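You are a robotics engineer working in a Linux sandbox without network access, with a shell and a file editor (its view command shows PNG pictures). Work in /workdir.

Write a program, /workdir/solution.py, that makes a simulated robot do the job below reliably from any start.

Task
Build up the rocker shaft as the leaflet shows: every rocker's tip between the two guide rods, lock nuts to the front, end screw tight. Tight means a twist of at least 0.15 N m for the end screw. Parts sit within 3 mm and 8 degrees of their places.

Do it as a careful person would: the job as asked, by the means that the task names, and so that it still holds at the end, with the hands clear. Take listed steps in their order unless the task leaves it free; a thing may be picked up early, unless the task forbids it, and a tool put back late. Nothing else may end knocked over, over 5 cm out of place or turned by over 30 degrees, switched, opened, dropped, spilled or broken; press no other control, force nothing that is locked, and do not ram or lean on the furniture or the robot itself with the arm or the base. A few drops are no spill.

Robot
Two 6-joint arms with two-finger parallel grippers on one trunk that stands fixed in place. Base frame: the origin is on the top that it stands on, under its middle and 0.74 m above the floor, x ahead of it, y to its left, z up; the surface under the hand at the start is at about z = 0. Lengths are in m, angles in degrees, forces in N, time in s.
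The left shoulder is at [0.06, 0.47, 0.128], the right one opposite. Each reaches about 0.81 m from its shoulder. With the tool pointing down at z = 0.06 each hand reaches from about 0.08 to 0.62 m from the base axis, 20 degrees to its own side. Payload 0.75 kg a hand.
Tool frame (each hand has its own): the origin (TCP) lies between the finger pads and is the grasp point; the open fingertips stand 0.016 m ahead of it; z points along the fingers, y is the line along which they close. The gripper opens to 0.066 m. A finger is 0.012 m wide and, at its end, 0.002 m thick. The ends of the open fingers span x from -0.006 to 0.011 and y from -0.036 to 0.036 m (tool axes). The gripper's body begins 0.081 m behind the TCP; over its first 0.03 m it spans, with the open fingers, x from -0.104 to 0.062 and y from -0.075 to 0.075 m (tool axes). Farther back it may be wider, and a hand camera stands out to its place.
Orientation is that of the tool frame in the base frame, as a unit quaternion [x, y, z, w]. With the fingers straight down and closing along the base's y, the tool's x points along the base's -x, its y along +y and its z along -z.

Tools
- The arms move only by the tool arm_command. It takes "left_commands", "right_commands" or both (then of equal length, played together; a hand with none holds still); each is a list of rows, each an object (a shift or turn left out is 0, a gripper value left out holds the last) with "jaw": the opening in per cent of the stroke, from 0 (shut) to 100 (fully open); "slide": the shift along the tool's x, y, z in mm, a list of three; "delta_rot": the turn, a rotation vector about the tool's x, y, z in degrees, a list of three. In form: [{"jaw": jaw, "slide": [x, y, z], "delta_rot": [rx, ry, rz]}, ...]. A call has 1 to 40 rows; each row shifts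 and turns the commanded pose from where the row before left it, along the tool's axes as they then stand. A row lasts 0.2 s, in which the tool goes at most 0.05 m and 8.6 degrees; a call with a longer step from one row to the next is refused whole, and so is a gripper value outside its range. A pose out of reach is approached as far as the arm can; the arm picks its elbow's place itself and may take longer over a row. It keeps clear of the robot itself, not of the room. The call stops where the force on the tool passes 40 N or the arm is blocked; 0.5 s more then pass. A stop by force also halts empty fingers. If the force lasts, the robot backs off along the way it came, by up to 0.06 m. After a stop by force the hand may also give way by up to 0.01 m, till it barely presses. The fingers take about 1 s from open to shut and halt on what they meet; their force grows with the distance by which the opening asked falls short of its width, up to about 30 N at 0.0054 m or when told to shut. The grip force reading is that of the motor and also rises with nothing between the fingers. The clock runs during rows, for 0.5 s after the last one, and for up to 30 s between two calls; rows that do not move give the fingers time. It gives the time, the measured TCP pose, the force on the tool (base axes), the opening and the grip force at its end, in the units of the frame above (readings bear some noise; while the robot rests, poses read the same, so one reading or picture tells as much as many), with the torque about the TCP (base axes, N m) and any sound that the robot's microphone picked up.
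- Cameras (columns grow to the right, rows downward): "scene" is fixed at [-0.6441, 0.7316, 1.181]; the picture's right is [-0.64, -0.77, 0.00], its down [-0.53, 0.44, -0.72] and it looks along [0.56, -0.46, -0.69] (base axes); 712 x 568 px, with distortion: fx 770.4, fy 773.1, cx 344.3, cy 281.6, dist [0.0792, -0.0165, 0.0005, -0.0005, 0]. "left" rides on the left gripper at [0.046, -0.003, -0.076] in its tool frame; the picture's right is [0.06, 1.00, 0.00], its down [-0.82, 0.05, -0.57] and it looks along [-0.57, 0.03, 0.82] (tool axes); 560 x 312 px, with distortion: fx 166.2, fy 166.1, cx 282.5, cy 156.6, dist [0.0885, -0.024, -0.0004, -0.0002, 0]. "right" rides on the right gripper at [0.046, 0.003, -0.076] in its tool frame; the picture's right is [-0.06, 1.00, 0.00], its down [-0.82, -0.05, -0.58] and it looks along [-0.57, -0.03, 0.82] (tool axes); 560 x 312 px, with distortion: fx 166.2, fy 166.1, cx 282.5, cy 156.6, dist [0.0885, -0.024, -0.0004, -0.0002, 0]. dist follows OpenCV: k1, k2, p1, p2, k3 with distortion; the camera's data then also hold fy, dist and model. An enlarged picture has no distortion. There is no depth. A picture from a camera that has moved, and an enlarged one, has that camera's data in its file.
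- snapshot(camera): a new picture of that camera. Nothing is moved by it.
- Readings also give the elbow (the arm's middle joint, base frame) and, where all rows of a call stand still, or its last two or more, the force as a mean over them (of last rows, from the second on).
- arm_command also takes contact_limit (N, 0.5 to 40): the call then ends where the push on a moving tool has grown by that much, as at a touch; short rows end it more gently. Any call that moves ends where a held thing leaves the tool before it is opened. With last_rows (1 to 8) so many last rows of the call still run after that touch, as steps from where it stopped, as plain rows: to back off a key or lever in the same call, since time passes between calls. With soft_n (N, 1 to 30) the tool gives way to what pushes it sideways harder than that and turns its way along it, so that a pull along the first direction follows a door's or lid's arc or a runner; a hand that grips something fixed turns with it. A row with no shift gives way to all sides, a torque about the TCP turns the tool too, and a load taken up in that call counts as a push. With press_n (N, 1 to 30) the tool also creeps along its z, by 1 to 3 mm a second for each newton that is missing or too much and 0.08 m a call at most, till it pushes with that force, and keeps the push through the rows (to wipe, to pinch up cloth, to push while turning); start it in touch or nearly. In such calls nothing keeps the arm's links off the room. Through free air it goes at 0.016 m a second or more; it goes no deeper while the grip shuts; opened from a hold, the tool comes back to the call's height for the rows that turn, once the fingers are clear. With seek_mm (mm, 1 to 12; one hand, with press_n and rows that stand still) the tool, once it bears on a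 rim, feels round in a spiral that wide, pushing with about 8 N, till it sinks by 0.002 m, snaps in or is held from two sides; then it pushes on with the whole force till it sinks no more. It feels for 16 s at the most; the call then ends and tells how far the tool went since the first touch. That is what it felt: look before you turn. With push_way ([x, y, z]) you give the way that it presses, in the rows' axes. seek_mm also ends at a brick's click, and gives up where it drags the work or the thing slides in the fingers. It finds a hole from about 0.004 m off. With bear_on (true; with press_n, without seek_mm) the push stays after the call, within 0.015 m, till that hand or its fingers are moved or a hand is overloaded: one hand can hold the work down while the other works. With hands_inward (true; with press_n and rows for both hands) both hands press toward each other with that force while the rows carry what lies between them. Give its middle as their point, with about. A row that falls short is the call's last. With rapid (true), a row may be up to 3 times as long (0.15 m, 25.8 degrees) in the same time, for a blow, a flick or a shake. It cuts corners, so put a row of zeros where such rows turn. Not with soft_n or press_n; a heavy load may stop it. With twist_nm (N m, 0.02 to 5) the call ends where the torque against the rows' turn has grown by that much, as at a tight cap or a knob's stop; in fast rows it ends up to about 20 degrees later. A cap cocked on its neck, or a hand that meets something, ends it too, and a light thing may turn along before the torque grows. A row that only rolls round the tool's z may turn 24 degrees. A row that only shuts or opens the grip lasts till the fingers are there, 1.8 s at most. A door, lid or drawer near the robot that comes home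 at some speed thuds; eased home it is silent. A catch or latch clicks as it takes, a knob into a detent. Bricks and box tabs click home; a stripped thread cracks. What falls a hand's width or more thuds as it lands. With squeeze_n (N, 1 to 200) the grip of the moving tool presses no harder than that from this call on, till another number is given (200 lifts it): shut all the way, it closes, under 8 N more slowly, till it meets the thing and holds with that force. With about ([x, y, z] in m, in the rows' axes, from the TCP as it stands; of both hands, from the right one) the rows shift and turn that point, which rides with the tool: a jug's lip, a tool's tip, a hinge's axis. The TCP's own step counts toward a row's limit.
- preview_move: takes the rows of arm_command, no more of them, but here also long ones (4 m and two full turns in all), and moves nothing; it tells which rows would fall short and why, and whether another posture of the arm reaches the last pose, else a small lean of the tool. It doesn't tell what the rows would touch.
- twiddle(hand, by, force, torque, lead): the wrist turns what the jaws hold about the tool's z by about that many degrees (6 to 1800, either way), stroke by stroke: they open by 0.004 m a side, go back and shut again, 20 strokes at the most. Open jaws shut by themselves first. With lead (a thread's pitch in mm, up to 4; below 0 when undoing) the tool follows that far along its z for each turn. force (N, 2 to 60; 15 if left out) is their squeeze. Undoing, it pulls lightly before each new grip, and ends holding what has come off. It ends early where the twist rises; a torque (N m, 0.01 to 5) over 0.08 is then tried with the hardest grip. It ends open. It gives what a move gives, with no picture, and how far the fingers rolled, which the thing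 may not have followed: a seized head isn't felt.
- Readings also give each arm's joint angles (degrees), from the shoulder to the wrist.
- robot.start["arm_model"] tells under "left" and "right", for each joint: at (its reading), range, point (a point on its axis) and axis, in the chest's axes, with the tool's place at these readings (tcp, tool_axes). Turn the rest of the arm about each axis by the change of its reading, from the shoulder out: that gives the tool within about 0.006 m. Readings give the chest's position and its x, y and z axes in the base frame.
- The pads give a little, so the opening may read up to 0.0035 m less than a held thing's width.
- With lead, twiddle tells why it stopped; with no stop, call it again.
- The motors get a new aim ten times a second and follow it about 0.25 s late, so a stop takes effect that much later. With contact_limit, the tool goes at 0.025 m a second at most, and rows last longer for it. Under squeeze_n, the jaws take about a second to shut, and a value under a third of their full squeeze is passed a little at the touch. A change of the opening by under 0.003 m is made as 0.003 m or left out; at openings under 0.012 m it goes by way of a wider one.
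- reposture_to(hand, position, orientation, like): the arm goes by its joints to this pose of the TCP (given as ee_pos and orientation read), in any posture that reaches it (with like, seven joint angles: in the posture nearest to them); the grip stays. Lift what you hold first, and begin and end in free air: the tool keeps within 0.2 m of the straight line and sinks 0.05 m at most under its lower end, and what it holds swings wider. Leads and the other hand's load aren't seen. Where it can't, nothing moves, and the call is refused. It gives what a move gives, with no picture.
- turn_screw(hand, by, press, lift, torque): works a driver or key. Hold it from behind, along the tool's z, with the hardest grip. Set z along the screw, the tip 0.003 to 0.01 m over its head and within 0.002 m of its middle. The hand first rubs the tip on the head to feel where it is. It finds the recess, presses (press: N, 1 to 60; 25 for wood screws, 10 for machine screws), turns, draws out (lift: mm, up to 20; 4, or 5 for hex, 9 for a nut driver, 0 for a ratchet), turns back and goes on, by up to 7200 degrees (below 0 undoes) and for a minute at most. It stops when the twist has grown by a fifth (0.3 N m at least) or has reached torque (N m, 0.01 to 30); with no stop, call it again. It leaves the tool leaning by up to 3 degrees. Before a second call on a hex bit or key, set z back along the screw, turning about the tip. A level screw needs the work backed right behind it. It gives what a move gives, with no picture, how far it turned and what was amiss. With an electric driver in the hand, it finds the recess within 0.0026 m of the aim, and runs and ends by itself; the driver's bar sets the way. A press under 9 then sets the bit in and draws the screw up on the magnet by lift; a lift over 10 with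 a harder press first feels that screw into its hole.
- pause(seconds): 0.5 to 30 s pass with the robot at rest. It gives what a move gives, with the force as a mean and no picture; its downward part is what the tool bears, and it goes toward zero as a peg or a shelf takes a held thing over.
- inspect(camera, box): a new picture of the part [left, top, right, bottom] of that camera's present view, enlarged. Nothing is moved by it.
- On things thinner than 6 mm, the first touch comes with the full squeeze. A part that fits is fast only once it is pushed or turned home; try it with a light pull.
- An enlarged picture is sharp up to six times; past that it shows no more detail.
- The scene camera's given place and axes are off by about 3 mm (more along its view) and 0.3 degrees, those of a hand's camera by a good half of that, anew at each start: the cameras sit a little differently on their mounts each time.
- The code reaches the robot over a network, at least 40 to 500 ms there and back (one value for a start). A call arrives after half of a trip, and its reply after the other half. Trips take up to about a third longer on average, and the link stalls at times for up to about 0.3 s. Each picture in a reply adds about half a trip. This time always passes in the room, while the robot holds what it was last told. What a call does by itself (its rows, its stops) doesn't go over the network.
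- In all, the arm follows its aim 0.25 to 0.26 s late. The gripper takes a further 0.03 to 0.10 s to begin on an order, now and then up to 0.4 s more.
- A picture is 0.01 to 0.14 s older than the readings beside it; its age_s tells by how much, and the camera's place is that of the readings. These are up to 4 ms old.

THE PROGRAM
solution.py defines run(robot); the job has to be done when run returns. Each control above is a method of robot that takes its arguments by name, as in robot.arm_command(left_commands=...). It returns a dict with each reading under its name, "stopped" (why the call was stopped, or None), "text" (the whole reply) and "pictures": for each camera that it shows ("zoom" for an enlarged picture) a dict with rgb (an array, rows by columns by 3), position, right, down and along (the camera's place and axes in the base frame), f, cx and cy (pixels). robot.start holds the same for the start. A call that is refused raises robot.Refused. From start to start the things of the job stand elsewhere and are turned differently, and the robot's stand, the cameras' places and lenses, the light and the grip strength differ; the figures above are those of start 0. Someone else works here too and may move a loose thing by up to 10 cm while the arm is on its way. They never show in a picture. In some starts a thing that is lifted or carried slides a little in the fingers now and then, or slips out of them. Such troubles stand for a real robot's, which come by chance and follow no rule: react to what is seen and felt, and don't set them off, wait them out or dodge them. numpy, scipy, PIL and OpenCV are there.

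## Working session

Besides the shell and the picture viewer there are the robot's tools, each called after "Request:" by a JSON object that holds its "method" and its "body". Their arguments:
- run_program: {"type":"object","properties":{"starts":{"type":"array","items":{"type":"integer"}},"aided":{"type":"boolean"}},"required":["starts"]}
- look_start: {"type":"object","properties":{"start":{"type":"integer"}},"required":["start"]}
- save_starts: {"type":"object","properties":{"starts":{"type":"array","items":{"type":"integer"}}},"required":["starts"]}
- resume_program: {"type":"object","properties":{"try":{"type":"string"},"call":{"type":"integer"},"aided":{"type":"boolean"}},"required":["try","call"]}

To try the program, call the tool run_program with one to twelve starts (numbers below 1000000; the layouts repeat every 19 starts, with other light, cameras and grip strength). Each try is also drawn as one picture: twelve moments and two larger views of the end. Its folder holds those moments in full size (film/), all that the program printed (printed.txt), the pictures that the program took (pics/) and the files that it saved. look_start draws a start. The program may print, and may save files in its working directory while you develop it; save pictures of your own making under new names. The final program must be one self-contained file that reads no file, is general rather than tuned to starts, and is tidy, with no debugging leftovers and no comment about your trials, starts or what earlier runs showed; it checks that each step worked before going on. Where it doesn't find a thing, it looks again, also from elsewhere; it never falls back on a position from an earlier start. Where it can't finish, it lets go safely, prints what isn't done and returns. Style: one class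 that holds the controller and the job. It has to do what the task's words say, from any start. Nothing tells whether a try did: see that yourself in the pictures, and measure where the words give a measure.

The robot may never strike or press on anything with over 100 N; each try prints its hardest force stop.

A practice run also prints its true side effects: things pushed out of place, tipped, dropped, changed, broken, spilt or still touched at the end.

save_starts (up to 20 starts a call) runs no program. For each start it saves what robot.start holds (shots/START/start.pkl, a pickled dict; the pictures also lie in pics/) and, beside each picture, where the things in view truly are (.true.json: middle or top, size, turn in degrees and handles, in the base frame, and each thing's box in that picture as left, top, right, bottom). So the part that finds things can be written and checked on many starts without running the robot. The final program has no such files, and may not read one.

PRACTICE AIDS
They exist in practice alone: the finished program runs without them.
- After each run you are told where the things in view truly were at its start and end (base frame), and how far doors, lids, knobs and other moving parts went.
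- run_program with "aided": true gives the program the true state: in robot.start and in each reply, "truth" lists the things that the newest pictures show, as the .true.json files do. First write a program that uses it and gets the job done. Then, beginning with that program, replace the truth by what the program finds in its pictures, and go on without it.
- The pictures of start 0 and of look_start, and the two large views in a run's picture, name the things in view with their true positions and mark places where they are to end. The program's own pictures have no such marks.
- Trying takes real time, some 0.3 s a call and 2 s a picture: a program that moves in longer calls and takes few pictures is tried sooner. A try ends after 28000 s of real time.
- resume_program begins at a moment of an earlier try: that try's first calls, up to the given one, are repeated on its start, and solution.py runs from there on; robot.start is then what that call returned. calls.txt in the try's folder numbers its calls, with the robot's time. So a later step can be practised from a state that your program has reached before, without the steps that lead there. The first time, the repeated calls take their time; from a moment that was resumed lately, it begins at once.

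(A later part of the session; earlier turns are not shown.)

```bash
cd /workdir/dev; cat src/c_find.py
```

```text
    # Finding things.

    def track(self, view, bodies=None):
        """Finds known bodies again and corrects the model; gives those found and those gone."""
        camera_twists = self.twists(self.camera, view.hand)
        matched, gone = [], []
        for body in self.loose(*ORDER, 'block') + [self.jig] if bodies is None else bodies:
            edges = self.edges(view, body)
            if edges.share < (0.6 if bodies is None and not body.mounted else 0.02) or len(edges.points) < 15:
                continue
            if body.hand:
                self.allow_slip(body)
            motion = self.body_twists(body) - camera_twists
            shift = motion[:3] + np.cross(motion[3:].T, edges.points.mean(0)).T
            sigma = np.sqrt(np.linalg.eigvalsh(shift @ self.covariance @ shift.T)[-1])
            angles = (0,) if body.kind in ROUND + ('jig', 'key') else (0, -4, 4, -8, 8)
            score, pixels = self.match(view, edges, min(1.5 + 3 * sigma, 20) / edges.pixel, angles)
            if not body.mounted and score < 0.8:
                shifted = self.match(view, edges, min(8 + 3 * sigma, 20) / edges.pixel, angles)
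                if shifted[0] > max(score + 0.1, PLAIN_MATCH):
                    score, pixels = shifted
                    self.doubt(body, IN_HAND if body.hand else ON_TABLE)
            if score < PLAIN_MATCH:
                gone.append(body)
            else:
                matched.append((body, edges, pixels))
        found = [body for body, _, _ in matched]
        memory = self.remember()
        if found and self.fit(view, found, matched) > BELIEVABLE:
            leap = self.remember(), sum(self.agreement(view, body) for body in found)
            self.go_back_to(memory)                         # the match may have jumped along a straight edge
            self.fit(view, found)
            if leap[1] > sum(self.agreement(view, body) + 0.1 for body in found):
                self.go_back_to(leap[0])
        return found, gone

    def table_in(self, view, step):
        """A grid of points at about the height of the parts' tops, over as much of the table as a picture shows."""
        corners = self.on_level(view, view.size * [[0, 0], [1, 0], [0, 1], [1, 1]], 14)[:, :2]
        low = np.maximum(corners.min(0), TABLE[0])
        high = np.maximum(np.minimum(corners.max(0), TABLE[1]), low + 20)
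        return np.dstack(np.meshgrid(np.arange(low[0], high[0], step), np.arange(low[1], high[1], step), 14.))

    def round_spots(self, view):
        """Pixels with a rim or a ring of a part's size round them, on the table."""
        grid = self.table_in(view, 1)
        pixels = self.project(view, grid)
        field = edge_field(sample(view.smooth, pixels), 1)
        cells = (grid - grid[0, 0])[..., :2]
        score = np.max([np.mean([edge_strength(field, cells + radius * normal, normal)
                                 for normal in circle(1, corners=16)], 0) for radius in (9.7, 13.5)], 0)
        score *= ((pixels > 8) & (pixels < view.size - 8)).all(2)
        peaks = (score == cv2.dilate(score, np.ones((21, 21)))) & (score > 0.5)
        eye = self.camera(view.hand)[0]
        peaks &= np.linalg.norm((grid - eye)[..., :2], axis=2) < 1.3 * eye[2]
        return pixels[peaks][np.argsort(-score[peaks])[:20]]

    def kinds_by_colour(self, view, pixel):
        """What the part round this pixel can be, by the colour of its top."""
        def ring(radius):
            return sample(view.rgb, self.project(view, level(circle(radius), 0) + self.on_level(view, pixel, 14)))

        table = np.median(np.r_[ring(32), ring(42)], 0)
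        tint = tint_of(np.median(ring(11.8), 0), table)
        if tint == 'yellow':
            return ['intake'] if np.mean(colour_of(ring(24), table)[2] > 0.3) > 0.06 else ['collar']
        return [kind for kind in dict.fromkeys(ORDER) if TINTS[kind] == tint]

    def best_pose(self, view, kind, pixel, radius=6., z=0., lies=None):
        """The best match for a thing with its origin at height z and its top within the radius of a pixel's place."""
        best, alike = Record(score=0.), kind in ROUND and not lies
        for yaw in (0,) if alike else range(0, 360, 12):
            body = self.new_body(kind, z * UP, yaw, lies)
            top = body.R[:, 2] * (body.form.height - 8 * bool(lies))
            body.p = self.on_level(view, pixel, z + top[2]) - top
            spacing = max(4, 3 * view.focal / np.linalg.norm(body.p - self.camera(view.hand)[0]))
            edges = self.edges(view, body, spacing=spacing)
            if edges.share > 0.65:
                score, pixels = self.match(view, edges, radius / edges.pixel, (0,) if alike else (-4, 0, 4))
                if score > best.score:
                    best = Record(score=score, body=body, edges=edges, pixels=pixels)
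        return best

    def adopt(self, view, option):
        self.keep(option.body)
        self.fit(view, [option.body], [(option.body, option.edges, option.pixels)])

    def examine(self, hand, kind, spot):
        """Takes a thing that fell into the model if a closer look tells how it lies there.

        It may lie on the table, the jig's plate or the block, or have dropped back into its hole.
        """
        view = self.look_at(hand, spot, 25 + SHAPES[kind].solids[0].size + SHAPES[kind].height / 2)
        blocks, pixel = self.loose('block'), self.project(view, spot)
        floor = max(z for z in (0, 10, 35.5)
                    if not z or self.distance(self.on_level(view, [pixel], z + 8) - 9 * UP, [self.jig] + blocks)[0] < 0)
        best = Record(score=0.)
        if kind in ORDER:
            best = self.best_pose(view, kind, pixel, 14, floor)
        elif blocks:
            hole = blocks[0].p + blocks[0].R @ IN_BLOCK[kind]
            best = self.best_pose(view, kind, self.project(view, hole + SHAPES[kind].height * UP), 4, hole[2])
        for lies in LYING[kind] if best.score or kind not in ORDER else ():
            option = self.best_pose(view, kind, pixel, 14, floor + lies.height, lies) if best.score < 0.8 else best
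            if option.score > best.score + 0.08:
                best = option
        if best.score < FALLEN_MATCH:
            return False
        self.adopt(view, best)
        if kind in (*ROCKERS, 'cap') and not best.body.lies:
            best.body.toppled = self.upside_down(view, best.body)
        if best.body.toppled is None:
            self.forget(best.body)
        return self.knows(best.body)

    def upside_down(self, view, part):
        """Goes by the side of a rocker's dark nut, or by the recess under the cap; None if that is hidden."""
        if part.kind == 'cap':
            marks = level(circle(9.3), part.form.height)
        else:
            marks = np.array(list(product((-27.5, -24.5, -21.5), (-12.5, -11.5, 11.5, 12.5), [13.5])))
        if not self.visible(view, part.p + marks @ part.R.T, part).all():
            return None
        pixels = self.project(view, part.p + marks @ part.R.T)
        if part.kind == 'cap':
            spokes = pixels - pixels.mean(0)
            lengths = np.linalg.norm(spokes, axis=1, keepdims=True)
            return bool(np.median(measure_edges(view.smooth, pixels, spokes / lengths, lengths.mean() / 8)[1]) > 0.4)
        contrast = np.log(sample(view.rgb, pixels).mean(1) + 4) @ np.sign(marks[:, 1]) / 6
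        return bool(contrast < 0) if abs(contrast) > 0.5 else None

    def detect(self, view):
        """Takes the parts that are new in this picture into the model.

        A part that was first seen half hidden may have been mistaken, so a full view overrules that.
        """
        for pixel in self.round_spots(view):
            spot, kinds = self.on_level(view, pixel, 14), self.kinds_by_colour(view, pixel)
            known = next((part for part in self.loose() if np.linalg.norm((part.p - spot)[:2]) < 12), None)
            if known and known.kind in kinds and self.agreement(view, known) > 0.85:
                continue
            everything, best = self.bodies, Record(score=0.)
            self.forget(known)
            if self.visible(view, spot[None] + 8 * UP)[0] and self.distance(spot[None], self.bodies)[0] > 7:
                best = max([best] + [self.best_pose(view, kind, pixel) for kind in kinds], key=score_of)
            if best.score < SURE_MATCH or known and not self.overrules(view, best, known):
                self.bodies = everything
            elif best.body.kind not in self.fallen:
                self.adopt(view, best)
            elif not self.examine(view.hand, best.body.kind, spot):
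                self.bodies = everything

    def overrules(self, view, option, known):
        if option.edges.share < 0.92:
            return False
        if option.body.kind != known.kind and not {option.body.kind, known.kind} == {'pedestal', 'cap'}:
            return True
        edges = self.edges(view, known)
        return option.score > self.match(view, edges, 3 / edges.pixel, (-2, 0, 2))[0] + 0.08

    def patches(self, view, kind):
        """The middles of patches in the colour of this kind that no known body accounts for, the largest first."""
        grid = self.table_in(view, 2)
        pixels = self.project(view, grid)
        free = ((pixels > 0) & (pixels < view.size - 1)).all(2)
        rgb = sample(view.rgb, pixels)
        free &= tint_of(rgb, np.median(view.rgb, (0, 1))) == TINTS[kind]
        for body in view.limbs + [body for body in self.bodies if body.kind != 'block']:
            if free.any():
                free[free] = ~self.behind(view, grid[free], body, 3)
        solid = cv2.morphologyEx(free.astype(np.uint8), cv2.MORPH_OPEN, np.ones((3, 3)))
        count, labels = cv2.connectedComponents(solid)
        found = sorted((grid[labels == label] for label in range(1, count)), key=len, reverse=True)
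        return [points.mean(0) for points in found if 25 < len(points) < 600][:3]

    def update(self, view):
        """Brings the model up to date with a picture of the table."""
        for body in self.track(view)[1]:
            if not body.mounted:
                self.lose(body)
        if not self.the('block'):
            self.detect_block(view)
        self.detect(view)
        for kind in self.missing():
            for spot in self.patches(view, kind) if kind in self.fallen else ():
                if self.examine(view.hand, kind, spot):
                    break

    def lose(self, body):
        """Drops a body that is not where it was from the model, with whatever stood in it."""
        self.lost_at = self.pose(body)[0] * [1, 1, 0]
        for gone in [body] + (self.loose('screw', 'key') if body.kind == 'block' else []):
            self.forget(gone)

    def wood_in(self, view):
        """The middle of a wooden top in the picture, or None."""
        light, red, yellow = colour_of(view.rgb, np.median(view.rgb, (0, 1)))
        wood = (light > -0.1) & (red > 0.12) & (red < 0.55) & (yellow > 0.22) & (yellow < 0.7)
        width = int(45 * view.focal / (self.camera(view.hand)[0][2] - 36))
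        broad = cv2.blur(wood.astype(np.float32), (width, width), borderType=cv2.BORDER_CONSTANT) > 0.72
        return self.on_level(view, np.argwhere(broad).mean(0)[::-1], 36) if broad.any() else None

    def detect_block(self, view):
        """Takes the block into the model, and with it the screw and the key unless they are in use."""
        middle = self.wood_in(view)
        if middle is None or (middle[:2] < TABLE[0]).any() or (middle[:2] > TABLE[1]).any():
            return
        view = self.look_at(view.hand, middle, 120)
        best = Record(score=0.)
        for yaw in range(0, 180, 6):
            block = self.new_body('block', middle * [1, 1, 0] - turn(2, yaw) @ IN_BLOCK['screw'] * [0.5, 0.5, 0], yaw)
            edges = self.edges(view, block, spacing=8)
            score, pixels = self.match(view, edges, 35 / edges.pixel, (-2, 0, 2))
            if edges.share > 0.6 and score > best.score:
                best = Record(score=score, body=block, edges=edges, pixels=pixels)
        if best.score < PLAIN_MATCH:
            return
        block = best.body
        self.adopt(view, best)
        green = np.argwhere(colour_of(view.rgb, np.median(view.rgb, (0, 1)))[1] < -0.3)[:, ::-1]
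        in_use = self.the('key') or 'key' in self.fallen
        if not in_use and len(green) < 50:
            self.forget(block)
            return
        if in_use:
            turned_round = block.R[:, 1] @ self.key_home[:, 1] < 0
        else:
            turned_round = (self.on_level(view, np.median(green, 0), 85) - block.p) @ block.R[:, 1] < -35
        if turned_round:
            block.p, block.R = block.p + block.R @ IN_BLOCK['screw'] * [1, 1, 0], block.R @ turn(2, 180)
            self.doubt(block, ON_TABLE)
        self.key_home = block.R
        for kind, place in IN_BLOCK.items():
            if not self.the(kind) and kind not in self.fallen:
                self.keep(self.new_body(kind, block.p + block.R @ place, yaw_of(block.R)), 6)

    def find_shaft_top(self, view):
        """A stand-in for the jig with its shaft's top where the picture has it, or None."""
        eye, _ = self.camera(view.hand)
        pixel = (eye[2] - SHAFT_TOP) / view.focal
        normals = np.r_[circle(1), circle(1, corners=16)]
        outline = np.r_[circle(9), circle(4, corners=16)]
        rings = Record(pixels=view.size / 2 + outline / pixel, normals=normals, pixel=pixel)
        score, pixels = self.match(view, rings, view.size[0] / 2, scales=np.geomspace(0.8, 1.3, 9))
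        scale = pixels.std(0).mean() / rings.pixels.std(0).mean()
        top = eye + (self.on_level(view, pixels.mean(0), SHAFT_TOP) - eye) / scale
        return self.new_body('jig', top - SHAFT_TOP * UP) if score > SURE_MATCH else None

    def fit_jig(self, view, stand_in):
        """Matches the jig's head and its foot apart, since the camera's tilt is not known yet."""
        def match(jig, heights, radius):
            edges = self.edges(view, stand_in, heights=heights)
            return jig, edges, self.match(view, edges, radius / edges.pixel, range(-6, 7, 3), (0.96, 1, 1.04))[1]

        yaws = [skew + square for skew in (0, 15, -15, 30, -30, 45) for square in (0, 180, 90, 270)]
        for yaw in [yaw_of(self.jig.R)] if self.jig else yaws:
            memory, stand_in.R = self.remember(), turn(2, yaw)
            jig = self.jig or self.new_body('jig', stand_in.p * [1, 1, 0], yaw)
            if jig is not self.jig:
                self.keep(jig, 30)
            self.fit(view, [jig], [match(jig, (215, 300), 2), match(jig, (-1, 15), 50)], reach=6)
            if self.agreement(view, jig) > 0.75:
                self.jig, jig.mounted = jig, True
                return True
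            self.go_back_to(memory)
        return False

    def find_jig(self, hand):
        """Looks straight down on the shaft, which also gives the arm its first calibration."""
        spots = [(x, y, 0) for y in (15, -60, 90) for x in (220, 160, 285)]
        for spot in ([self.jig.p] * 2 if self.jig else []) + spots:
            for radius in (240, 135):
                q = self.pose_above(hand, np.array(spot, float) + 420 * UP)
                if q is None:
                    break
                self.travel(hand, q)
                view = self.look_at(hand, np.array(spot, float), radius)
                stand_in = self.find_shaft_top(view)
                if stand_in is None:
                    break
                spot = stand_in.p
            else:
                if self.fit_jig(view, stand_in):
                    return
        raise self.Failed('the jig was not found')

    def pose_above(self, hand, eye):
        """Joint readings with the camera at the eye, looking down between the fingers."""
        for swing, lean in sorted(product(range(0, 50, 5), (33, 28, 38)), key=lambda way: way[0] + abs(way[1] - 33)):
            R = leaning(-SIDE[hand] * (90 + swing), lean)
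            q = self.reach(hand, eye - R @ self.arms[hand].mount[0], R, 1)
            if q is not None:
                return q
        return None

    def find_leaflet(self):
        """Finds the leaflet's stand, which the arms have to keep clear of, in the scene camera's picture."""
        picture = self.robot.start['pictures']['scene']
        eye, axes = self.read_camera(picture)
        rgb = picture['rgb'].astype(np.float32)
        rim, side = along_segments(np.stack([LEAFLET, np.roll(LEAFLET, -1, 0)], 1), np.ones(4), 0.1)
        onward = rim + (np.roll(LEAFLET, -1, 0) - LEAFLET)[side] / 100
        blank, panel = (LEAFLET[0] + np.array(shares) @ (LEAFLET[[1, 3]] - LEAFLET[0])
                        for shares in (LEAFLET_BLANK, LEAFLET_PANEL))

        def pixels(points):
            local = (points - eye) @ axes
            flat = local[..., :2] / np.maximum(local[..., 2:], 1)
            flat *= 1 + picture['dist'][0] * np.sum(flat ** 2, -1, keepdims=True)
            return flat * picture['f'] + [picture['cx'], picture['cy']]

        def best_of(spots, yaw, field, gap):
            """Goes by edges with paper inside, the table before the foot, and the dark panel on the paper."""
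            R = turn(2, yaw)
            at, ahead, inside, before, white, dark = (pixels(spots[:, None] + points @ R.T) for points in (
                rim, onward, rim + (LEAFLET.mean(0) - rim) * gap / 160, rim[side == 0] - [0, gap, 0], blank, panel))
            normals = (ahead - at)[..., ::-1] * [-1, 1]
            normals /= np.linalg.norm(normals, axis=2, keepdims=True)
            edge = edge_strength(field, at, normals) * sample(paper, inside)
            contrast = np.median(sample(light, white), 1)[:, None] - sample(light, dark)
            scores = edge.mean(1) + 0.5 * (edge[:, side == 0] * sample(table, before)).mean(1)
            scores += sample(paper, white).mean(1) * (0.3 + 0.3 * np.clip(contrast / 0.6, 0, 1).mean(1))
            scores *= (eye - spots) @ R @ np.cross(LEAFLET[1] - LEAFLET[0], LEAFLET[2] - LEAFLET[1]) > 0
            return Record(score=scores.max(), p=spots[scores.argmax()], yaw=yaw)

        places = np.array(list(product(range(-400, 700, 20), range(-600, 601, 20), [0.])))
        background = np.median(sample(rgb, pixels(places[np.abs(places - [200, 0, 0]).max(1) < 250])), 0)
        light, red, yellow = colour_of(cv2.GaussianBlur(rgb, (0, 0), 1), background)
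        paper, table = (np.pad(mask[1:-1, 1:-1], 1).astype(np.float32)
                        for mask in ((red + yellow > 0.12) & (light > -0.5), red + yellow < 0.12))
        coarse, fine = (edge_field(np.sqrt(rgb + 8), blur) for blur in (4, 1))
        guesses = sorted((best_of(places, yaw, coarse, 20) for yaw in range(0, 360, 6)), key=score_of)
        around = np.array(list(product(range(-36, 37, 3), range(-36, 37, 3), [0.])))
        best = max((best_of(guess.p + around, guess.yaw + more, fine, 8)
                    for guess in guesses[-12:] for more in range(-3, 4)), key=score_of)
        if best.score > 0.8:
            self.bodies.append(self.new_body('leaflet', best.p, best.yaw))

    def missing(self):
        """The kinds of things that the job still needs and the model doesn't have."""
        wanted, known = ORDER + ['block', 'screw', 'key'], [body.kind for body in self.bodies]
        return [kind for kind in dict.fromkeys(wanted) if known.count(kind) < wanted.count(kind)]

    def look_over(self, hand, q):
        if q is not None:
            self.travel(hand, q, None if self.held(hand) else STROKE)
            for box in TILES:
                self.update(self.photograph(hand, box))

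    def survey(self, x):
        """Both hands look the table over from high up, each from its own side."""
        for hand in SIDE:
            self.take_turn(hand)
            for y in (80, 220, 360):
                p = np.array([x, SIDE[hand] * y, 330.])
                self.look_over(hand, self.reach(hand, p, leaning(-SIDE[hand] * 90, 22)))

    def search(self, what, found):
        """Looks round where a thing was lost, and then everywhere, till found() gives something."""
        spot, self.lost_at = self.lost_at, None
        for aside in () if spot is None else (70, -50):
            hand = 'left' if spot[1] > 0 else 'right'
            if self.missing():
                self.take_turn(hand)
                self.look_over(hand, self.pose_above(hand, spot + [0, SIDE[hand] * aside, 400]))
        for x in (*SURVEY_LINES, None):
            result = found()
            if result:
                return result
            if x:
                self.survey(x)
            if spot is not None:                            # it may have been knocked over
                self.fallen.update(kind for kind in self.missing() if kind in ORDER)
        raise self.Failed(f'{what} was not found')
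```

```bash
cd /workdir/dev; cat src/d_move.py
```

```text
    # Keeping clear.

    def distance(self, points, bodies):
        """A lower bound on each point's distance from these bodies."""
        nearest = np.full(len(points), 100.)
        for body in bodies:
            p, R = self.pose(body)
            local = (points - p) @ R
            for solid in body.form.solids:
                boxed = np.linalg.norm(np.maximum(np.maximum(solid.low - local, local - solid.high), 0), axis=1)
                close = boxed < nearest
                if close.any():
                    planar = (local[close] @ solid.planes[:, :3].T + solid.planes[:, 3]).max(1)
                    apart = np.where(boxed[close] > 0, np.maximum(planar, boxed[close]), planar)
                    nearest[close] = np.minimum(nearest[close], apart)
        return nearest

    def clearance(self, hand, q, opening, ignore=(), beside=False):
        """How much more room than they need the hand, its load and the forearm have at this posture.

        beside: the other hand stays where it is now.
        """
        p, R = self.tool(hand, q)
        loads = [wire(solid, 12) @ body.R.T + body.p for body in self.bodies
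                 if body.hand == hand and all(body is not other for other in ignore) for solid in body.form.solids]
        local = np.concatenate([hand_points(opening), *loads])
        needs = np.interp(local[:, 2], [-81, 0], [7, 2])
        wrist, (read_p, read_R, elbow) = p - R[:, 2] * WRIST_TO_TCP, forward(hand, q)
        links = np.r_[np.linspace(p - R[:, 2] * 130, wrist, 4), np.linspace(wrist, elbow, 10)]
        x, y, z = (read_p + local @ read_R.T - SHOULDER * [1, SIDE[hand], 0]).T
        guarded = np.maximum(np.hypot(x, y) - GUARD_RADIUS, z - GUARD_TOP)
        points, needs = np.r_[p + local @ R.T, links], np.r_[needs, np.full(len(links), 50.)]
        others = [body for body in self.bodies if body.hand != hand and all(body is not other for other in ignore)]
        room = self.distance(points, others + self.limbs(OTHER[hand]) * beside)
        return min((np.minimum(room, points[:, 2]) - needs).min(), guarded.min())

    def steps_between(self, hand, start, goal, shift, angle):
        middle = (start + goal) / 2
        poses = [forward(hand, q) for q in (start, (start + middle) / 2, middle, (middle + goal) / 2, goal)]
        shares = [max(np.linalg.norm(b[0] - a[0]) / shift, np.linalg.norm(to_rotvec(b[1] @ a[1].T)) / angle)
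                  for a, b in zip(poses, poses[1:])]
        return int(np.ceil(4 * max(*shares, 0.01)))

    def route(self, hand, goal, opening):
        """Postures to pass through on a clear way to the goal."""
        start = self.joints(hand)
        ends = [(self.tool(hand, q)[0], self.clearance(hand, q, opening, beside=True) - 1) for q in (start, goal)]
        verdicts = {}

        def clear(a, b, margin):
            key = a.tobytes(), b.tobytes(), margin
            if key not in verdicts:
                postures = np.linspace(a, b, self.steps_between(hand, a, b, 18, 7) + 1)
                verdicts[key] = all(self.clearance(hand, q, opening, beside=True) > min(
                    margin, *(room + 0.15 * np.linalg.norm(self.tool(hand, q)[0] - p) for p, room in ends))
                    for q in postures[np.argsort(np.arange(len(postures)) % 4, kind='stable')])
            return verdicts[key]

        def raised(q):
            p, R = self.tool(hand, q)
            options = [self.reach(hand, p + rise * UP + shift, R) for rise in (40, 100, 180, 260)
                       for shift in (0, -60 * R[:, 2], np.array([0, 50 * SIDE[hand], 0]))]
            return [q] + [option for option in options if option is not None]

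        def length(way):
            return np.linalg.norm(np.diff(way, axis=0) * [8, 7, 6, 2, 3, 0.7], axis=1).sum()

        random = np.random.default_rng(0)
        high = np.clip((start + goal) / 2 * [1, 0, 0, 1, 0.5, 1] + [0, -10, 80, 0, 45, 0]
                       + random.normal(size=(12, 6)) * [12, 12, 15, 10, 15, 10], JOINT_MIN, JOINT_MAX)
        ways = [[start, a, *via, b, goal] for a, b in product(raised(start), raised(goal))
                for via in [[]] + [[q] for q in high]]
        for margin, way in product((14, 7, 2, 0), sorted(ways, key=length)):
            if all(clear(a, b, margin) for a, b in zip(way, way[1:])):
                return [b for a, b in zip(way, way[1:]) if b is not a]
        raise self.Failed('no clear way for the arm')

    # Moving.

    def rows_for(self, hand, commands):
        """Rows count in steps of 0.1 mm and 0.01 degrees, so each makes up for the rounding before it."""
        (p, R), rows = self.arms[hand].aimed, []
        for q in commands:
            goal, axes, _ = forward(hand, q)
            slide, spin = ((goal - p) @ R).round(1), to_rotvec(R.T @ axes).round(2)
            rows.append({'slide': slide.tolist(), 'delta_rot': spin.tolist()})
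            p, R = p + R @ slide, R @ from_rotvec(spin)
        self.arms[hand].aimed = p, R
        return rows

    def lead(self, hand, q, direction):
        """How far its command is ahead of each joint that moves in that direction."""
        arm, load = self.arms[hand], gravity_load(hand, q)
        return SAG * load + arm.lag + direction * (PLAY + PLAY_BY_LOAD * np.abs(load) + arm.play)

    def anchor(self, hand):
        """Rows go on from the last command, so a command that isn't known is set anew."""
        q = self.joints(hand)
        self.arms[hand].command = q + self.lead(hand, q, 0)
        self.arms[hand].aimed = p, R = forward(hand, self.arms[hand].command)[:2]
        self.reply = self.robot.reposture_to(hand=hand, position=(p / 1000).tolist(), like=np.insert(q, 2, 0).tolist(),
                                             orientation=Rotation.from_matrix(R).as_quat().tolist())

    def send(self, hand, commands):
        """Plays joint commands, one a row; tells whether they ran to their end."""
        arm = self.arms[hand]
        for first in range(0, len(commands), 40):
            batch = commands[first:first + 40]
            self.reply = self.robot.arm_command(**{hand + '_commands': self.rows_for(hand, batch)})
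            arm.command = batch[-1]
            if self.reply['stopped'] or 'out of reach' in self.reply['text']:
                arm.command = None
                return False
        return True

    def glide(self, hand, way, speed=30., learn=True):
        """Moves through these postures at up to speed mm a row, allowing for friction and sag.

        A joint only follows once its command leads it by its dead band, so each leg begins by
        taking that up. Where the joints then come to rest corrects the model of both.
        """
        arm = self.arms[hand]
        if arm.command is None:
            self.anchor(hand)
        q, commands = self.joints(hand), [arm.command]
        for goal in way:
            direction = np.sign(goal - q) * (np.abs(goal - q) > 0.08)
            first, last = (np.where(direction, end + self.lead(hand, end, direction), commands[-1])
                           for end in (q, goal))
            count = self.steps_between(hand, q, goal, speed, 6)
            shares = np.arange(1, count + 1) / count
            if count > 3:
                shares = np.r_[0.4 / count, shares[:-1], 1 - 0.4 / count, 1]
            commands += [np.minimum(first + (last - first) * share, JOINT_MAX + 0.5) for share in shares]
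            q = goal
        done = self.send(hand, commands[1:] + commands[-1:])
        if done and learn:
            short = np.clip(q - self.joints(hand), -0.6, 0.6)
            arm.lag += 0.3 * np.abs(direction) * short
            arm.play += 0.15 * direction * short
        return done

    def travel(self, hand, goal, opening=None):
        if opening is not None and abs(opening - self.arms[hand].jaw) > 1:
            self.set_jaws(hand, opening)
        if goal is None:
            raise self.Failed('a place is out of reach')
        if not self.glide(hand, self.route(hand, goal, self.opening(hand))):
            raise self.Failed('the arm was stopped on its way')

    def pose_error(self, hand, aim, q=None):
        """From the tool's pose to the aim: the shift of the aim's point of the tool and the turn, weighted."""
        p, R = self.tool(hand, q)
        return np.r_[aim.p + aim.R @ aim.point - p - R @ aim.point, to_rotvec(aim.R @ R.T)] * aim.weights

    def misfit(self, hand, aim):
        return np.linalg.norm(self.pose_error(hand, aim))

    def nudge(self, hand, aim, learn=True):
        """One short move toward an aim. Each joint that moves adds scatter, so only those that pay do."""
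        q = self.joints(hand)
        error = self.pose_error(hand, aim, q)
        rates = np.array([error - self.pose_error(hand, aim, q + step) for step in 0.5 * np.eye(6)]).T / 0.5
        options = []
        for chosen in (list(c) for count in range(1, 7) for c in combinations(range(6), count)):
            step = np.zeros(6)
            step[chosen] = np.linalg.lstsq(rates[:, chosen], error, rcond=1e-3)[0]
            step = np.clip(q + step, JOINT_MIN - 0.2, JOINT_MAX + 0.2) - q
            scatter = np.sum((rates * STEP_SCATTER)[:, chosen] ** 2) + 0.01 * step @ step
            options.append((np.sum((error - rates @ step) ** 2) + 0.5 * scatter, step))
        if not self.glide(hand, [q + min(options, key=lambda option: option[0])[1]], 4, learn):
            raise self.Failed('the arm was stopped')

    def settle(self, hand, aim, tolerance, tries=6, learn=True):
        """Brings the tool to an aim close by."""
        for _ in range(tries):
            if self.misfit(hand, aim) < tolerance:
                break
            self.nudge(hand, aim, learn)

    def slide(self, hand, aim, speed=10., learn=True):
        """Moves the tool to an aim along a straight line."""
        start = self.tool(hand)[0]
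        count = int(np.linalg.norm(aim.p - start) / 45) + 1
        way = [self.reach(hand, start + (aim.p - start) * (k + 1) / count, aim.R, -0.8) for k in range(count)]
        if any(q is None for q in way):
            raise self.Failed('a place is out of reach')
        if not self.glide(hand, way, speed, learn):
            raise self.Failed('the arm was stopped')

    def shift(self, hand, by, speed=10.):
        p, R = self.tool(hand)
        self.slide(hand, aim_at(p + by, R), speed)

    def roll(self, hand, angle):
        """Turns the last joint alone, which leaves the tool's axis where it is."""
        arm = self.arms[hand]
        if arm.command is None:
            self.anchor(hand)
        goal = arm.command - [0, 0, 0, 0, 0, SIDE[hand] * angle]
        return self.send(hand, [*np.linspace(arm.command, goal, int(abs(angle) / 22) + 2)[1:], goal])

    def set_jaws(self, hand, opening, **options):
        self.arms[hand].jaw = opening = float(np.clip(opening, 0, STROKE))
        self.reply = self.robot.arm_command(**{hand + '_commands': [{'jaw': 100 * opening / STROKE}]}, **options)

    def park(self, hand):
        self.travel(hand, self.reach(hand, np.array([220., SIDE[hand] * 360, 340]), leaning(-SIDE[hand] * 90, 22)))
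        self.arms[hand].command = None                      # so that small errors of the rows don't add up

    def take_turn(self, hand):
        """Gets the other arm out of this one's way."""
        other = OTHER[hand]
        p = self.tool(other)[0]
        if p[1] * SIDE[other] < 320 or p[2] < 300:
            self.park(other)
```

```bash
cd /workdir/dev; head -c 29000 src/e_hand.py
```

```text
    # Planning.

    @staticmethod
    def grips(part, leans):
        """The tool's poses in the part's frame. A part that is upside down is best taken from far aside."""
        options, rest = [], part.lies or STANDING[part.kind]
        best_lean = 60 if part.toppled and not part.lies else 30
        for (point, heading, width, cost, *side_lean), lean in product(rest.grips, leans):
            R, slant = rest.R.T @ leaning(heading, lean, *side_lean), np.sin(np.radians(lean))
            point = np.r_[point[:2], max(point[2], 2.4 + 3.7 * abs(slant) - rest.height)] @ rest.R
            if not (part.kind == 'key' and part.lies and R[2, 2] < -0.72):     # its handle would be in the way
                options.append(Record(p=point - R @ (FINGERTIP - [3 * slant, 0, 0]), R=R, point=point, width=width,
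                                      cost=cost + (abs(lean) - best_lean) ** 2 / 100 + 2 * (lean < 0)))
        return options

    @staticmethod
    def hooks(part, tip, leans):
        """Grips of no width that put a tip, given in tool axes, into a part's bore."""
        return [Record(p=(part.form.height - 4) * UP - leaning(heading, lean) @ tip, R=leaning(heading, lean),
                       width=0, cost=(lean / 25) ** 2 + 2 * (lean < 0))
                for heading, lean in product(range(0, 360, 10), leans) if part.kind in ORDER and not part.lies]

    def grip_on(self, part):
        """The grip on a held part as it truly is."""
        return Record(p=-part.p @ part.R, R=part.R.T, width=self.opening(part.hand))

    @staticmethod
    def way_out(grip, part, R):
        """The direction in which the open hand leaves a part that is turned by R."""
        return -R @ grip.R[:, 2] if grip.width and (part.toppled or part.kind == 'key') else UP

    def posture(self, hand, grip, p, R, spare=1.5):
        """Joint readings for this grip on a part in the given pose, or None."""
        return self.reach(hand, p + R @ grip.p, R @ grip.R, spare)

    @staticmethod
    def strain(q):
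        """A cost that grows as the wrist twists, the arm stretches and joints near their limits."""
        margins = np.minimum(q - JOINT_MIN, JOINT_MAX - q)
        nearness = np.maximum(1 - margins / [5, 10, 35, 10, 20, 15], 0)
        return (q[3] / 45) ** 2 + (q[5] / 120) ** 2 + 3 * np.sum(nearness ** 2)

    def access(self, hand, grip, part, p, R, slack=0.):
        """The widest opening with which the hand can come to a part in this pose and lift it, or None.

        With it comes a cost that grows as the hand's room gets scarce.
        """
        shifts = [self.way_out(grip, part, R) * way for way in (0, 20, HOVER)] + [(20 if part.mounted else HOVER) * UP]
        postures = [self.posture(hand, grip, p + shift, R, 1.2 - slack) for shift in shifts]
        if any(q is None for q in postures):
            return None
        for gap, cost in ((20, 0), (13, 1), (8, 5)) if grip.width else [(0, 0)]:
            opening = min(grip.width + gap, STROKE)
            if self.clearance(hand, postures[0], opening, [part]) > -slack:
                room = min(self.clearance(hand, q, opening, [part]) for q in postures[1:3])
                if room > -slack:
                    return Record(opening=opening, cost=cost + 0.6 * max(10 - room, 0))
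        return None

    def plans(self, part, grips, place=None, hands=SIDE):
        """The ways in which a hand can take a part, where it is or at that place, the best first."""
        p, R = (place or part).p, (place or part).R
        plans, ready = [], []
        for hand, grip in product(hands, grips):
            q = self.posture(hand, grip, p, R, 1.2)
            if q is not None:
                failed = sum(max(1 - np.linalg.norm(q - tried) / 40, 0) for tried in part.spurned)
                plans.append(Record(part=part, hand=hand, grip=grip, q=q,
                                    cost=grip.cost + self.strain(q) + 2 * (SIDE[hand] * p[1] < 0) + 8 * failed))
        for plan in sorted(plans, key=cost_of):
            while ready and ready[0].cost <= plan.cost:
                yield ready.pop(0)
            access = self.access(plan.hand, plan.grip, part, p, R)
            if access:
                plan.opening, plan.cost = access.opening, plan.cost + access.cost
                ready = sorted(ready + [plan], key=cost_of)
        yield from ready

    def on_shaft(self, z):
        return self.jig.p + z * UP

    def next_height(self):
        if len(self.stack) >= ORDER.index('cap'):
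            return CAP_SEAT
        return SEAT + sum(part.form.height for part in self.stack)

    def lift_aim(self, lift, z, back=0.):
        """The lifting hand's aim with its fingertips' upper corners at that height."""
        R = self.jig.R @ leaning(lift.skew - 90 * lift.side, np.interp(z, (SEAT, LIFT_TOP), lift.leans))
        corner = self.on_shaft(z) + self.jig.R[:, 1] * lift.under - R[:, 2] * [1, 1, 0] * back / np.hypot(*R[:2, 2])
        return aim_at(corner - R @ TIP_CORNER, R, TIP_CORNER, CENTRED)

    def plan_lift(self, hand, kind):
        """How this hand can carry a part down the shaft on its fingertips, or None.

        From the free side the fingers fork round the shaft or reach under a rocker's tail.
        From between the rods they can only reach under a rocker's tip.
        """
        side = SIDE[hand] * np.sign(self.jig.R[1, 1])
        if kind not in ROCKERS and side < 0:
            return None
        under, opening = (0, 21) if kind not in ROCKERS else (20, 4) if side > 0 else (-31, 4)
        lifts = []
        for gap, skew, leans in product((18, 45), (0, 8, -8), product((44, 50, 56), (50, 56, 62))):
            lift = Record(hand=hand, side=side, under=under, opening=opening, skew=skew, leans=leans,
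                          bottom=min(self.next_height() + gap, LIFT_TOP))
            descent = [(z, 0) for z in np.linspace(LIFT_TOP, lift.bottom, 7)]
            places = [(LIFT_TOP, LIFT_BACK), *descent, (lift.bottom, LIFT_BACK)]
            postures = [self.reach_aim(hand, self.lift_aim(lift, *place), 1.5) for place in places]
            if all(q is not None for q in postures) and np.abs(np.diff(postures, axis=0)).max() < 35:
                lifts.append((gap / 3 + abs(skew) / 4 + max(map(self.strain, postures)), lift, postures))
        return next((lift for _, lift, postures in sorted(lifts, key=lambda option: option[0])
                     if all(self.clearance(hand, q, opening + 3 * (not under)) > -0.5 for q in postures[::-1])), None)

    def can_thread(self, hand):
        """A part that would fall far down the shaft needs the other hand to carry it down."""
        return self.next_height() > THREADED - SHORT_FALL or self.lifts[OTHER[hand]] is not None

    def seat_on_shaft(self, hand, grip, part):
        """The turn, and the lowest height, at which this grip can bring a part onto the shaft."""
        if not self.can_thread(hand) or not 12 < lean_of(grip.R) < 46:
            return None
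        if part.kind in ROUND:
            turns = [turn(2, -SIDE[hand] * (90 + swing) - yaw_of(grip.R)) for swing in (0, 15, -15, 30, 45, 60)]
        else:
            turns = [self.jig.R @ turn(2, -90)]
        for R in turns:
            if self.posture(hand, grip, self.on_shaft(SHAFT_TOP + HOVER), R) is not None:
                for z in np.maximum(THREADED + np.array([0, 5, 10]), self.next_height()):
                    q = self.posture(hand, grip, self.on_shaft(z), R)
                    if q is not None and self.clearance(hand, q, grip.width + 8, [part, *self.stack[-1:]]) > 0:
                        return Record(R=R, z=z)
        return None

    def delivers(self, hand, grip, part):
        """Whether this grip can bring a part to where it has to go; for the key that is the block."""
        if part.kind == 'screw':
            return 15 < lean_of(grip.R) < 48 and self.screw_turns(hand, grip)
        if part.kind == 'key':
            return grip.R[2, 2] < -0.4 and self.home_turns(hand, grip)
        return not part.toppled and self.seat_on_shaft(hand, grip, part)

    def direct_plan(self, part, place=None):
        """A plan that takes a part straight to its place, from where it is or from that place, or None."""
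        leans = ALL_LEANS if part.kind not in ORDER else () if part.toppled else THREADING_LEANS
        return next((plan for plan in self.plans(part, self.grips(part, leans), place)
                     if self.delivers(plan.hand, plan.grip, part)), None)

    @staticmethod
    def landing(grip, part):
        """The turn and the height in which a grip leaves a part on the table.

        A toppled part is turned as far toward upright as the table lets the hand go, and drops
        the rest of the way. The screw and the key can only lie.
        """
        if part.kind not in ORDER:
            goal = LYING[part.kind][0].R
        elif part.toppled:
            goal = turn(0, 0 if part.lies and grip.R[2, 2] < 0 else 180)
        else:
            return np.eye(3), 0.
        axis, hand = np.cross(UP, goal @ grip.R[:, 2]), hand_points(grip.width + 20)
        for tilt in range(0, 120, 3):
            R = from_rotvec(axis * tilt / (np.linalg.norm(axis) + 1e-9)) @ goal
            height = 2 - (part.form.corners @ R[2]).min()
            if (height + (grip.p + hand @ grip.R.T) @ R[2] > np.interp(hand[:, 2], [-81, 0], [11, 2.5])).all():
                break
        return R, height

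    def free_places(self, hand, grip, part):
        """Places where this grip can put a part down, first those handy for a hand that can bring it to its place."""
        spots = np.array(list(product(range(120, 480, 25), range(-350, 351, 25), [8.])))
        rooms = self.distance(spots, [body for body in self.bodies if body is not part])
        finishes = SIDE[hand] * self.needed('block').p[1] > 0 if part.kind == 'key' else self.can_thread(hand)
        handy = self.jig.p * [0, 1, 0] + [290, SIDE[hand] * (170 if finishes else -130), 0]
        (rest, height), places = self.landing(grip, part), []
        size = max(part.form.solids[0].size, 0.65 * part.form.height)
        for (spot, room), yaw in product(zip(spots * [1, 1, 0], rooms), range(-180, 180, 30)):
            R = self.jig.R @ turn(2, yaw - 90) @ rest
            p = spot + height * UP - R[:, 2] * [1, 1, 0] * part.form.height / 2
            q = self.posture(hand, grip, p, R, 4) if room > size + 22 else None
            if q is not None:
                awkward = -room / 15 if part.toppled else (part.kind not in ROUND) * (yaw / 60) ** 2
                places.append(Record(p=p, R=R, cost=self.strain(q) + np.linalg.norm(spot - handy) / 60 + awkward))
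        for place in sorted(places, key=cost_of)[:300 if part.kind not in ORDER else 80]:
            access = self.access(hand, grip, part, place.p, place.R)
            if access and access.cost < (6 if part.toppled else 2):
                place.opening = access.opening
                yield place

    def staging_place(self, hand, grip, part):
        """A free place where this grip can put a part down so that a better one can take it up."""
        for place in self.free_places(hand, grip, part):
            plan = self.direct_plan(part, place)
            if plan and plan.cost < (DETOUR if part.kind in ORDER else AWKWARD) - 4:
                return place
        return None

    def choose(self, parts):
        """The best plan to take any of these parts, or None."""
        best = min(filter(None, map(self.direct_plan, parts)), key=cost_of, default=None)
        if best and (best.cost < DETOUR or best.part.kind not in ORDER):
            return best
        plans = [plan for part in parts for plan in islice(self.plans(part, self.grips(part, ALL_LEANS)), 4)]
        for plan in sorted(plans, key=cost_of):
            if best and best.cost < plan.cost + DETOUR:
                break
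            if any(self.free_places(plan.hand, plan.grip, plan.part)):
                return plan
        return best

    def raking_plan(self, part, hooks, hands=SIDE):
        """A plan to draw a part toward the middle of a hand's reach by one of these hooks, or None."""
        others = [body for body in self.bodies if body is not part and body.hand is None]
        ways = [length * turn(2, angle)[:, 0] for length in (40, 70, 100, 130) for angle in range(0, 360, 15)]
        for plan in islice(self.plans(part, hooks, hands=hands), 6):
            toward = np.array([260, SIDE[plan.hand] * 170, 0]) - part.p
            for plan.way in sorted(ways, key=lambda way: np.linalg.norm(toward - way)):
                spots = part.p + np.linspace(0, plan.way, 6)[1:]
                room = self.distance(np.r_[[part.p], spots] + 8 * UP, others)
                if (np.linalg.norm(toward - plan.way) < np.linalg.norm(toward) - 20
                        and room.min() >= min(part.form.solids[0].size + 8, room[0] - 1)
                        and all(self.access(plan.hand, plan.grip, part, p, part.R) for p in spots)):
                    return plan
        return None

    def can_rake(self, part):
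        return self.raking_plan(part, self.hooks(part, FINGERTIP, ALL_LEANS))

    def clearing_plan(self, part):
        """A plan to take away a neighbour that keeps a part from being drawn nearer, or None."""
        everything = self.bodies
        for other in self.loose():
            if other is not part and np.linalg.norm(other.p - part.p) < 130:
                self.forget(other)
                helps, self.bodies = self.can_rake(part), everything
                plan = helps and self.choose([other])
                if plan and plan.cost < AWKWARD:
                    return plan
        return None

    # Handling.

    @staticmethod
    def aim_for(part, p, R, point=np.zeros(3), weights=SQUARELY):
        """The aim that gives the held part this pose; point is the part's point that matters."""
        return aim_at(p - R @ part.R.T @ part.p, R @ part.R.T, part.p + part.R @ point, weights)

    def reach_aim(self, hand, aim, spare=0.):
        return self.reach(hand, aim.p, aim.R, spare)

    def sees(self, view, body, landmarks=()):
        return any(found is body for found in self.track(view, [body, *landmarks])[0])

    def close_up(self, hand, part):
        p, R = self.pose(part)
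        return self.look_at(hand, p + R[:, 2] * part.form.height / 2, 30 + part.form.height / 3)

    def see_held(self, part, landmarks=()):
        """Measures how a part sits in the fingers."""
        if not self.sees(self.close_up(part.hand, part), part, landmarks):
            raise self.Failed(f'the {part.kind} is not where the hand took it')

    def approach(self, plan):
        """Brings a hand to its grip, after looking whether the part is still there and the hand still has room."""
        hand, grip, part = plan.hand, plan.grip, plan.part
        support = [] if part.kind in ORDER or part.lies else self.stack[-2:] if part.mounted else [self.the('block')]

        def aim(way):
            return aim_at(part.p + part.R @ grip.p + way * self.way_out(grip, part, part.R), part.R @ grip.R)

        def look():
            if not (self.knows(part) and (self.sees(self.close_up(hand, part), part, support) or self.held(hand))):
                if not part.mounted:
                    self.lose(support[0] if support else part)
                raise self.Failed(f'the {part.kind} is no longer where it was')

        part.spurned.append(plan.q)
        self.take_turn(hand)
        self.travel(hand, self.reach_aim(hand, aim(HOVER)), plan.opening)
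        if not part.mounted:
            self.update(self.look_at(hand, part.p, 75))
        look()
        access = self.access(hand, grip, part, part.p, part.R, 1.2)
        if not access or access.opening < plan.opening or self.misfit(hand, aim(HOVER)) > 20:
            part.spurned.pop()
            raise self.Failed(f'the {part.kind} needs another grip')
        self.slide(hand, aim(14))
        look()
        self.settle(hand, aim(14), 1.5)
        self.slide(hand, aim(0.5), 6)
        self.settle(hand, aim(0), 1.5, 5 if grip.width else 2, False)

    def pick(self, plan):
        hand, grip, part = plan.hand, plan.grip, plan.part
        self.approach(plan)
        self.set_jaws(hand, 0, squeeze_n=200)
        if not 0.6 * grip.width - 1.5 < self.opening(hand) < grip.width + 5:
            self.set_jaws(hand, plan.opening)
            self.shift(hand, self.way_out(grip, part, part.R) * HOVER)
            raise self.Failed(f'the fingers did not catch the {part.kind}')
        if part.kind in ROCKERS and not part.lies:          # the jaws swing it round till its flanks lie against them
            skew = wrap(2 * yaw_of(grip.R)) / 2
            part.R = part.R @ turn(2, skew - np.clip(skew, -FLANK, FLANK))
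        p, R = self.tool(hand)
        rise, part.mounted = 20 if part.mounted else HOVER, False
        part.came_from, part.spurned = Record(p=part.p, R=part.R, opening=plan.opening), []
        part.hand, part.p, part.R = hand, (part.p - p) @ R, R.T @ part.R
        part.p[1] -= (part.p + part.R @ grip.point)[1]
        self.doubt(part, IN_HAND)
        self.shift(hand, rise * UP, 10 if part.kind in ORDER else 5)
        self.see_held(part)

    def rake(self, part):
        """Draws a part that no grip reaches well nearer by its bore, with the shut fingertips or else with the key."""
        def with_key(hand, grip):
            hooks = self.hooks(part, (5 * UP - grip.p) @ grip.R, lean_of(grip.R) - np.arange(15, 51, 5))
            return self.raking_plan(part, hooks, [hand])

        plan = self.can_rake(part)
        if not plan and part.kind in ORDER:
            key = self.key_in_block()
            grips = [grip for grip in self.grips(key, (-45, -35, -25)) if abs(grip.R[2, 1]) < 0.1]
            fetch = next((plan for plan in self.plans(key, grips)
                          if self.home_turns(plan.hand, plan.grip) and with_key(plan.hand, plan.grip)), None)
            if fetch:
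                self.pick(fetch)
                plan = with_key(key.hand, self.grip_on(key))
        if not plan:
            self.lose(part)
            raise self.Failed(f'the {part.kind} is out of reach')
        self.approach(plan)
        self.shift(plan.hand, plan.way, 4)
        self.shift(plan.hand, HOVER * UP)
        part.p = part.p + plan.way
        self.lose(part)

    def let_go(self, part, opening):
        hand = part.hand
        part.p, part.R = self.pose(part)
        part.hand = None
        self.set_jaws(hand, opening)

    def put_down(self, part):
        """Stands a held part on the table, where a good grip can take it up again if there is such a place."""
        hand, grip = part.hand, self.grip_on(part)
        place = self.staging_place(hand, grip, part) or next(self.free_places(hand, grip, part), part.came_from)

        def aim(height):
            return self.aim_for(part, place.p + height * UP, place.R)

        self.travel(hand, self.reach_aim(hand, aim(HOVER)))
        seen = self.sees(self.close_up(hand, part), part)
        self.slide(hand, aim(8))
        self.settle(hand, aim(6), 2)
        self.slide(hand, aim(-1.5), 4, False)
        if part.toppled and part.kind in ORDER and abs(place.R[2, 2]) < 0.6:
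            self.set_jaws(hand, 0, squeeze_n=2)
            self.shift(hand, -8 * self.tool(hand)[1][:, 2] * [1, 1, 0] - 3 * UP, 3)     # a drag helps it over
        self.let_go(part, place.opening)
        self.shift(hand, self.way_out(grip, part, part.R) * HOVER)
        if part.toppled or part.kind not in ORDER or not seen:
            self.fallen.add(part.kind)
            self.lose(part)
        else:
            part.p, part.R = part.p * [1, 1, 0], turn(2, yaw_of(part.R))
            self.doubt(part, [3, 3] + ON_TABLE[2:])
            self.update(self.look_at(hand, part.p, 60))

    def align(self, part, R, height, tolerance):
        """Brings the held part to that height over the shaft, going by what the hand's camera shows."""
        for _ in range(4):
            self.see_held(part, [self.jig])
            aim = self.aim_for(part, self.on_shaft(SHAFT_TOP + height), R, weights=CENTRED)
            if self.misfit(part.hand, aim) < tolerance:
                return
            self.settle(part.hand, aim, 0.8 * tolerance, 3)

    def thread(self, part, seat):
        """Slides the held part onto the shaft as far as the hand can go."""
        hand = part.hand

        def aim(z):
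            return self.aim_for(part, self.on_shaft(z), seat.R)

        def height():
            return self.pose(part)[0][2]

        self.travel(hand, self.reach_aim(hand, aim(SHAFT_TOP + 22)))
        self.align(part, seat.R, 22, 4)
        self.slide(hand, aim(SHAFT_TOP + 6))
        self.align(part, seat.R, 6, 0.9)
        for _ in range(3):
            if height() > SHAFT_TOP - 2.5:
                self.nudge(hand, aim(SHAFT_TOP - 6), False)
        if height() > SHAFT_TOP - 2.5:
            raise self.Failed(f'the {part.kind} did not go onto the shaft')
        self.set_jaws(hand, 0, squeeze_n=LIGHT_GRIP)
        for _ in range(7):
            if height() > seat.z + 2.5:
                self.nudge(hand, aim(max(height() - 9, seat.z)), False)
        if height() > seat.z + 5:
            raise self.Failed(f'the {part.kind} stuck on the shaft')

    def reach_under(self, lift):
        """Brings the lifting hand's fingertips in under the part that the other hand holds."""
        hand = lift.hand
        self.travel(hand, self.reach_aim(hand, self.lift_aim(lift, LIFT_TOP, LIFT_BACK)), lift.opening)
        for back, tolerance in ((14, 1.2), (0, 1.5)):
            self.sight_jig(lift, LIFT_TOP + 15)
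            self.slide(hand, self.lift_aim(lift, LIFT_TOP, back), 6)
            self.settle(hand, self.lift_aim(lift, LIFT_TOP, back), tolerance, 3)

    def sight_jig(self, lift, z):
        self.track(self.look_at(lift.hand, self.on_shaft(z), 50), [self.jig])

    def carry_down(self, lift):
        """Lowers the lifting hand along the shaft and draws it out from under its load."""
        hand = lift.hand
        stops = np.linspace(LIFT_TOP, lift.bottom, int((LIFT_TOP - lift.bottom) / 55) + 2)
        for high, low in zip(stops, stops[1:]):
            if high < LIFT_TOP:
                self.sight_jig(lift, high)
            way = [self.reach_aim(hand, self.lift_aim(lift, z), -0.8) for z in np.linspace(high, low, 7)[1:]]
            if any(q is None for q in way) or not self.glide(hand, way, 12, False):
                break
        p, R = self.tool(hand)
        self.slide(hand, self.lift_aim(lift, (p + R @ TIP_CORNER)[2], LIFT_BACK), 6)

    def take_or_rake(self, parts):
        """Takes one of these parts up, or else makes one easier to take."""
        plan = self.choose(parts)
        part = plan.part if plan else max(parts, key=lambda part: part.p[0])
        if not plan or plan.cost >= AWKWARD:
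            plan = None if self.can_rake(part) else self.clearing_plan(part) or plan
        if plan:
            self.pick(plan)
        else:
            self.rake(part)

    def put_away(self, thing):
        if thing.kind == 'key':
            self.put_key_back()
        else:
            self.put_down(thing)

    def fetch(self, kind):
        """Gets a part of this kind into a hand, by a grip that can bring it to its place."""
        for _ in range(10):
            part = next(filter(None, map(self.held, SIDE)), None)
            if part is None:
                self.take_or_rake(self.search(f'the {kind}', lambda: self.loose(kind)))
            elif part.kind != kind:
                self.put_away(part)
            elif self.delivers(part.hand, self.grip_on(part), part):
                return part
            else:
                self.put_down(part)
        raise self.Failed(f'no grip on the {kind} reaches its place')

    def slid_home(self, kind):
        """Takes a part that slipped out right over the shaft into the stack if it is plainly seen there."""
        if self.lost_at is None or np.linalg.norm((self.lost_at - self.jig.p)[:2]) > 25:
            return False
        part = self.new_body(kind, self.on_shaft(self.next_height()), yaw_of(self.jig.R) - 90)
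        part.mounted = True
        self.bodies.append(part)
        if self.seated(part, (0, 0, 25, -25), 0.7):
            self.stack.append(part)
            self.lost_at = None
            return True
        self.forget(part)
        return False

    def mount(self, number):
        """Puts the leaflet's part of that number onto the shaft."""
        kind = ORDER[number - 1]
        if len(self.stack) == number or self.slid_home(kind):
            return
        self.lifts = {hand: self.plan_lift(hand, kind) for hand in SIDE}
        part = self.fetch(kind)
        seat = self.seat_on_shaft(part.hand, self.grip_on(part), part)
        hand = part.hand
        lift = self.next_height() <= THREADED - SHORT_FALL and self.lifts[OTHER[hand]]
        self.thread(part, seat)
        if lift:
            self.reach_under(lift)
        self.let_go(part, self.opening(hand) + 9)
        part.mounted, part.p, part.R = True, self.on_shaft(self.next_height()), seat.R
        self.stack.append(part)
        self.shift(hand, (SHAFT_TOP + 45 - self.tool(hand)[0][2]) * UP)
        if lift:
            self.carry_down(lift)
        self.witness = lift.hand if lift else hand

    def seated(self, part, headings, least=0.):
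        """Looks whether a part sits on its seat, with more than the least agreement.

        The hands take turns to look, from these headings; None is from where the witness is.
        """
        seat, R = part.p[2], part.R
        for heading in headings:
            if heading is not None:
                hand, axes = OTHER[self.witness], leaning(heading + SIDE[self.witness] * 90, 50)
                q, self.witness = self.reach(hand, self.on_shaft(seat + 35) - axes @ (FINGERTIP + 75 * UP), axes), hand
                if q is None:
                    continue
                self.take_turn(hand)
                self.travel(hand, q, STROKE)
            self.doubt(part, [0.2, 0.2, 2, 0.2, 0.2, 3])
            view = self.look_at(self.witness, part.p + part.form.height * UP, 50)
            seen = self.sees(view, part, [self.jig]) and abs(part.p[2] - seat) < 3
            seen = seen and self.agreement(view, part) > least
            part.p = self.on_shaft(seat)
            if seen:
                part.state = self.jig.state                 # from now on it is one with the jig
                return True
            part.R = R
        return False

    def check_seat(self):
        part = self.stack[-1]
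        if part.state is not self.jig.state and not self.seated(part, (None, 0, 25, -25)):
            raise self.Failed(f'the {part.kind} is not on its seat')
```

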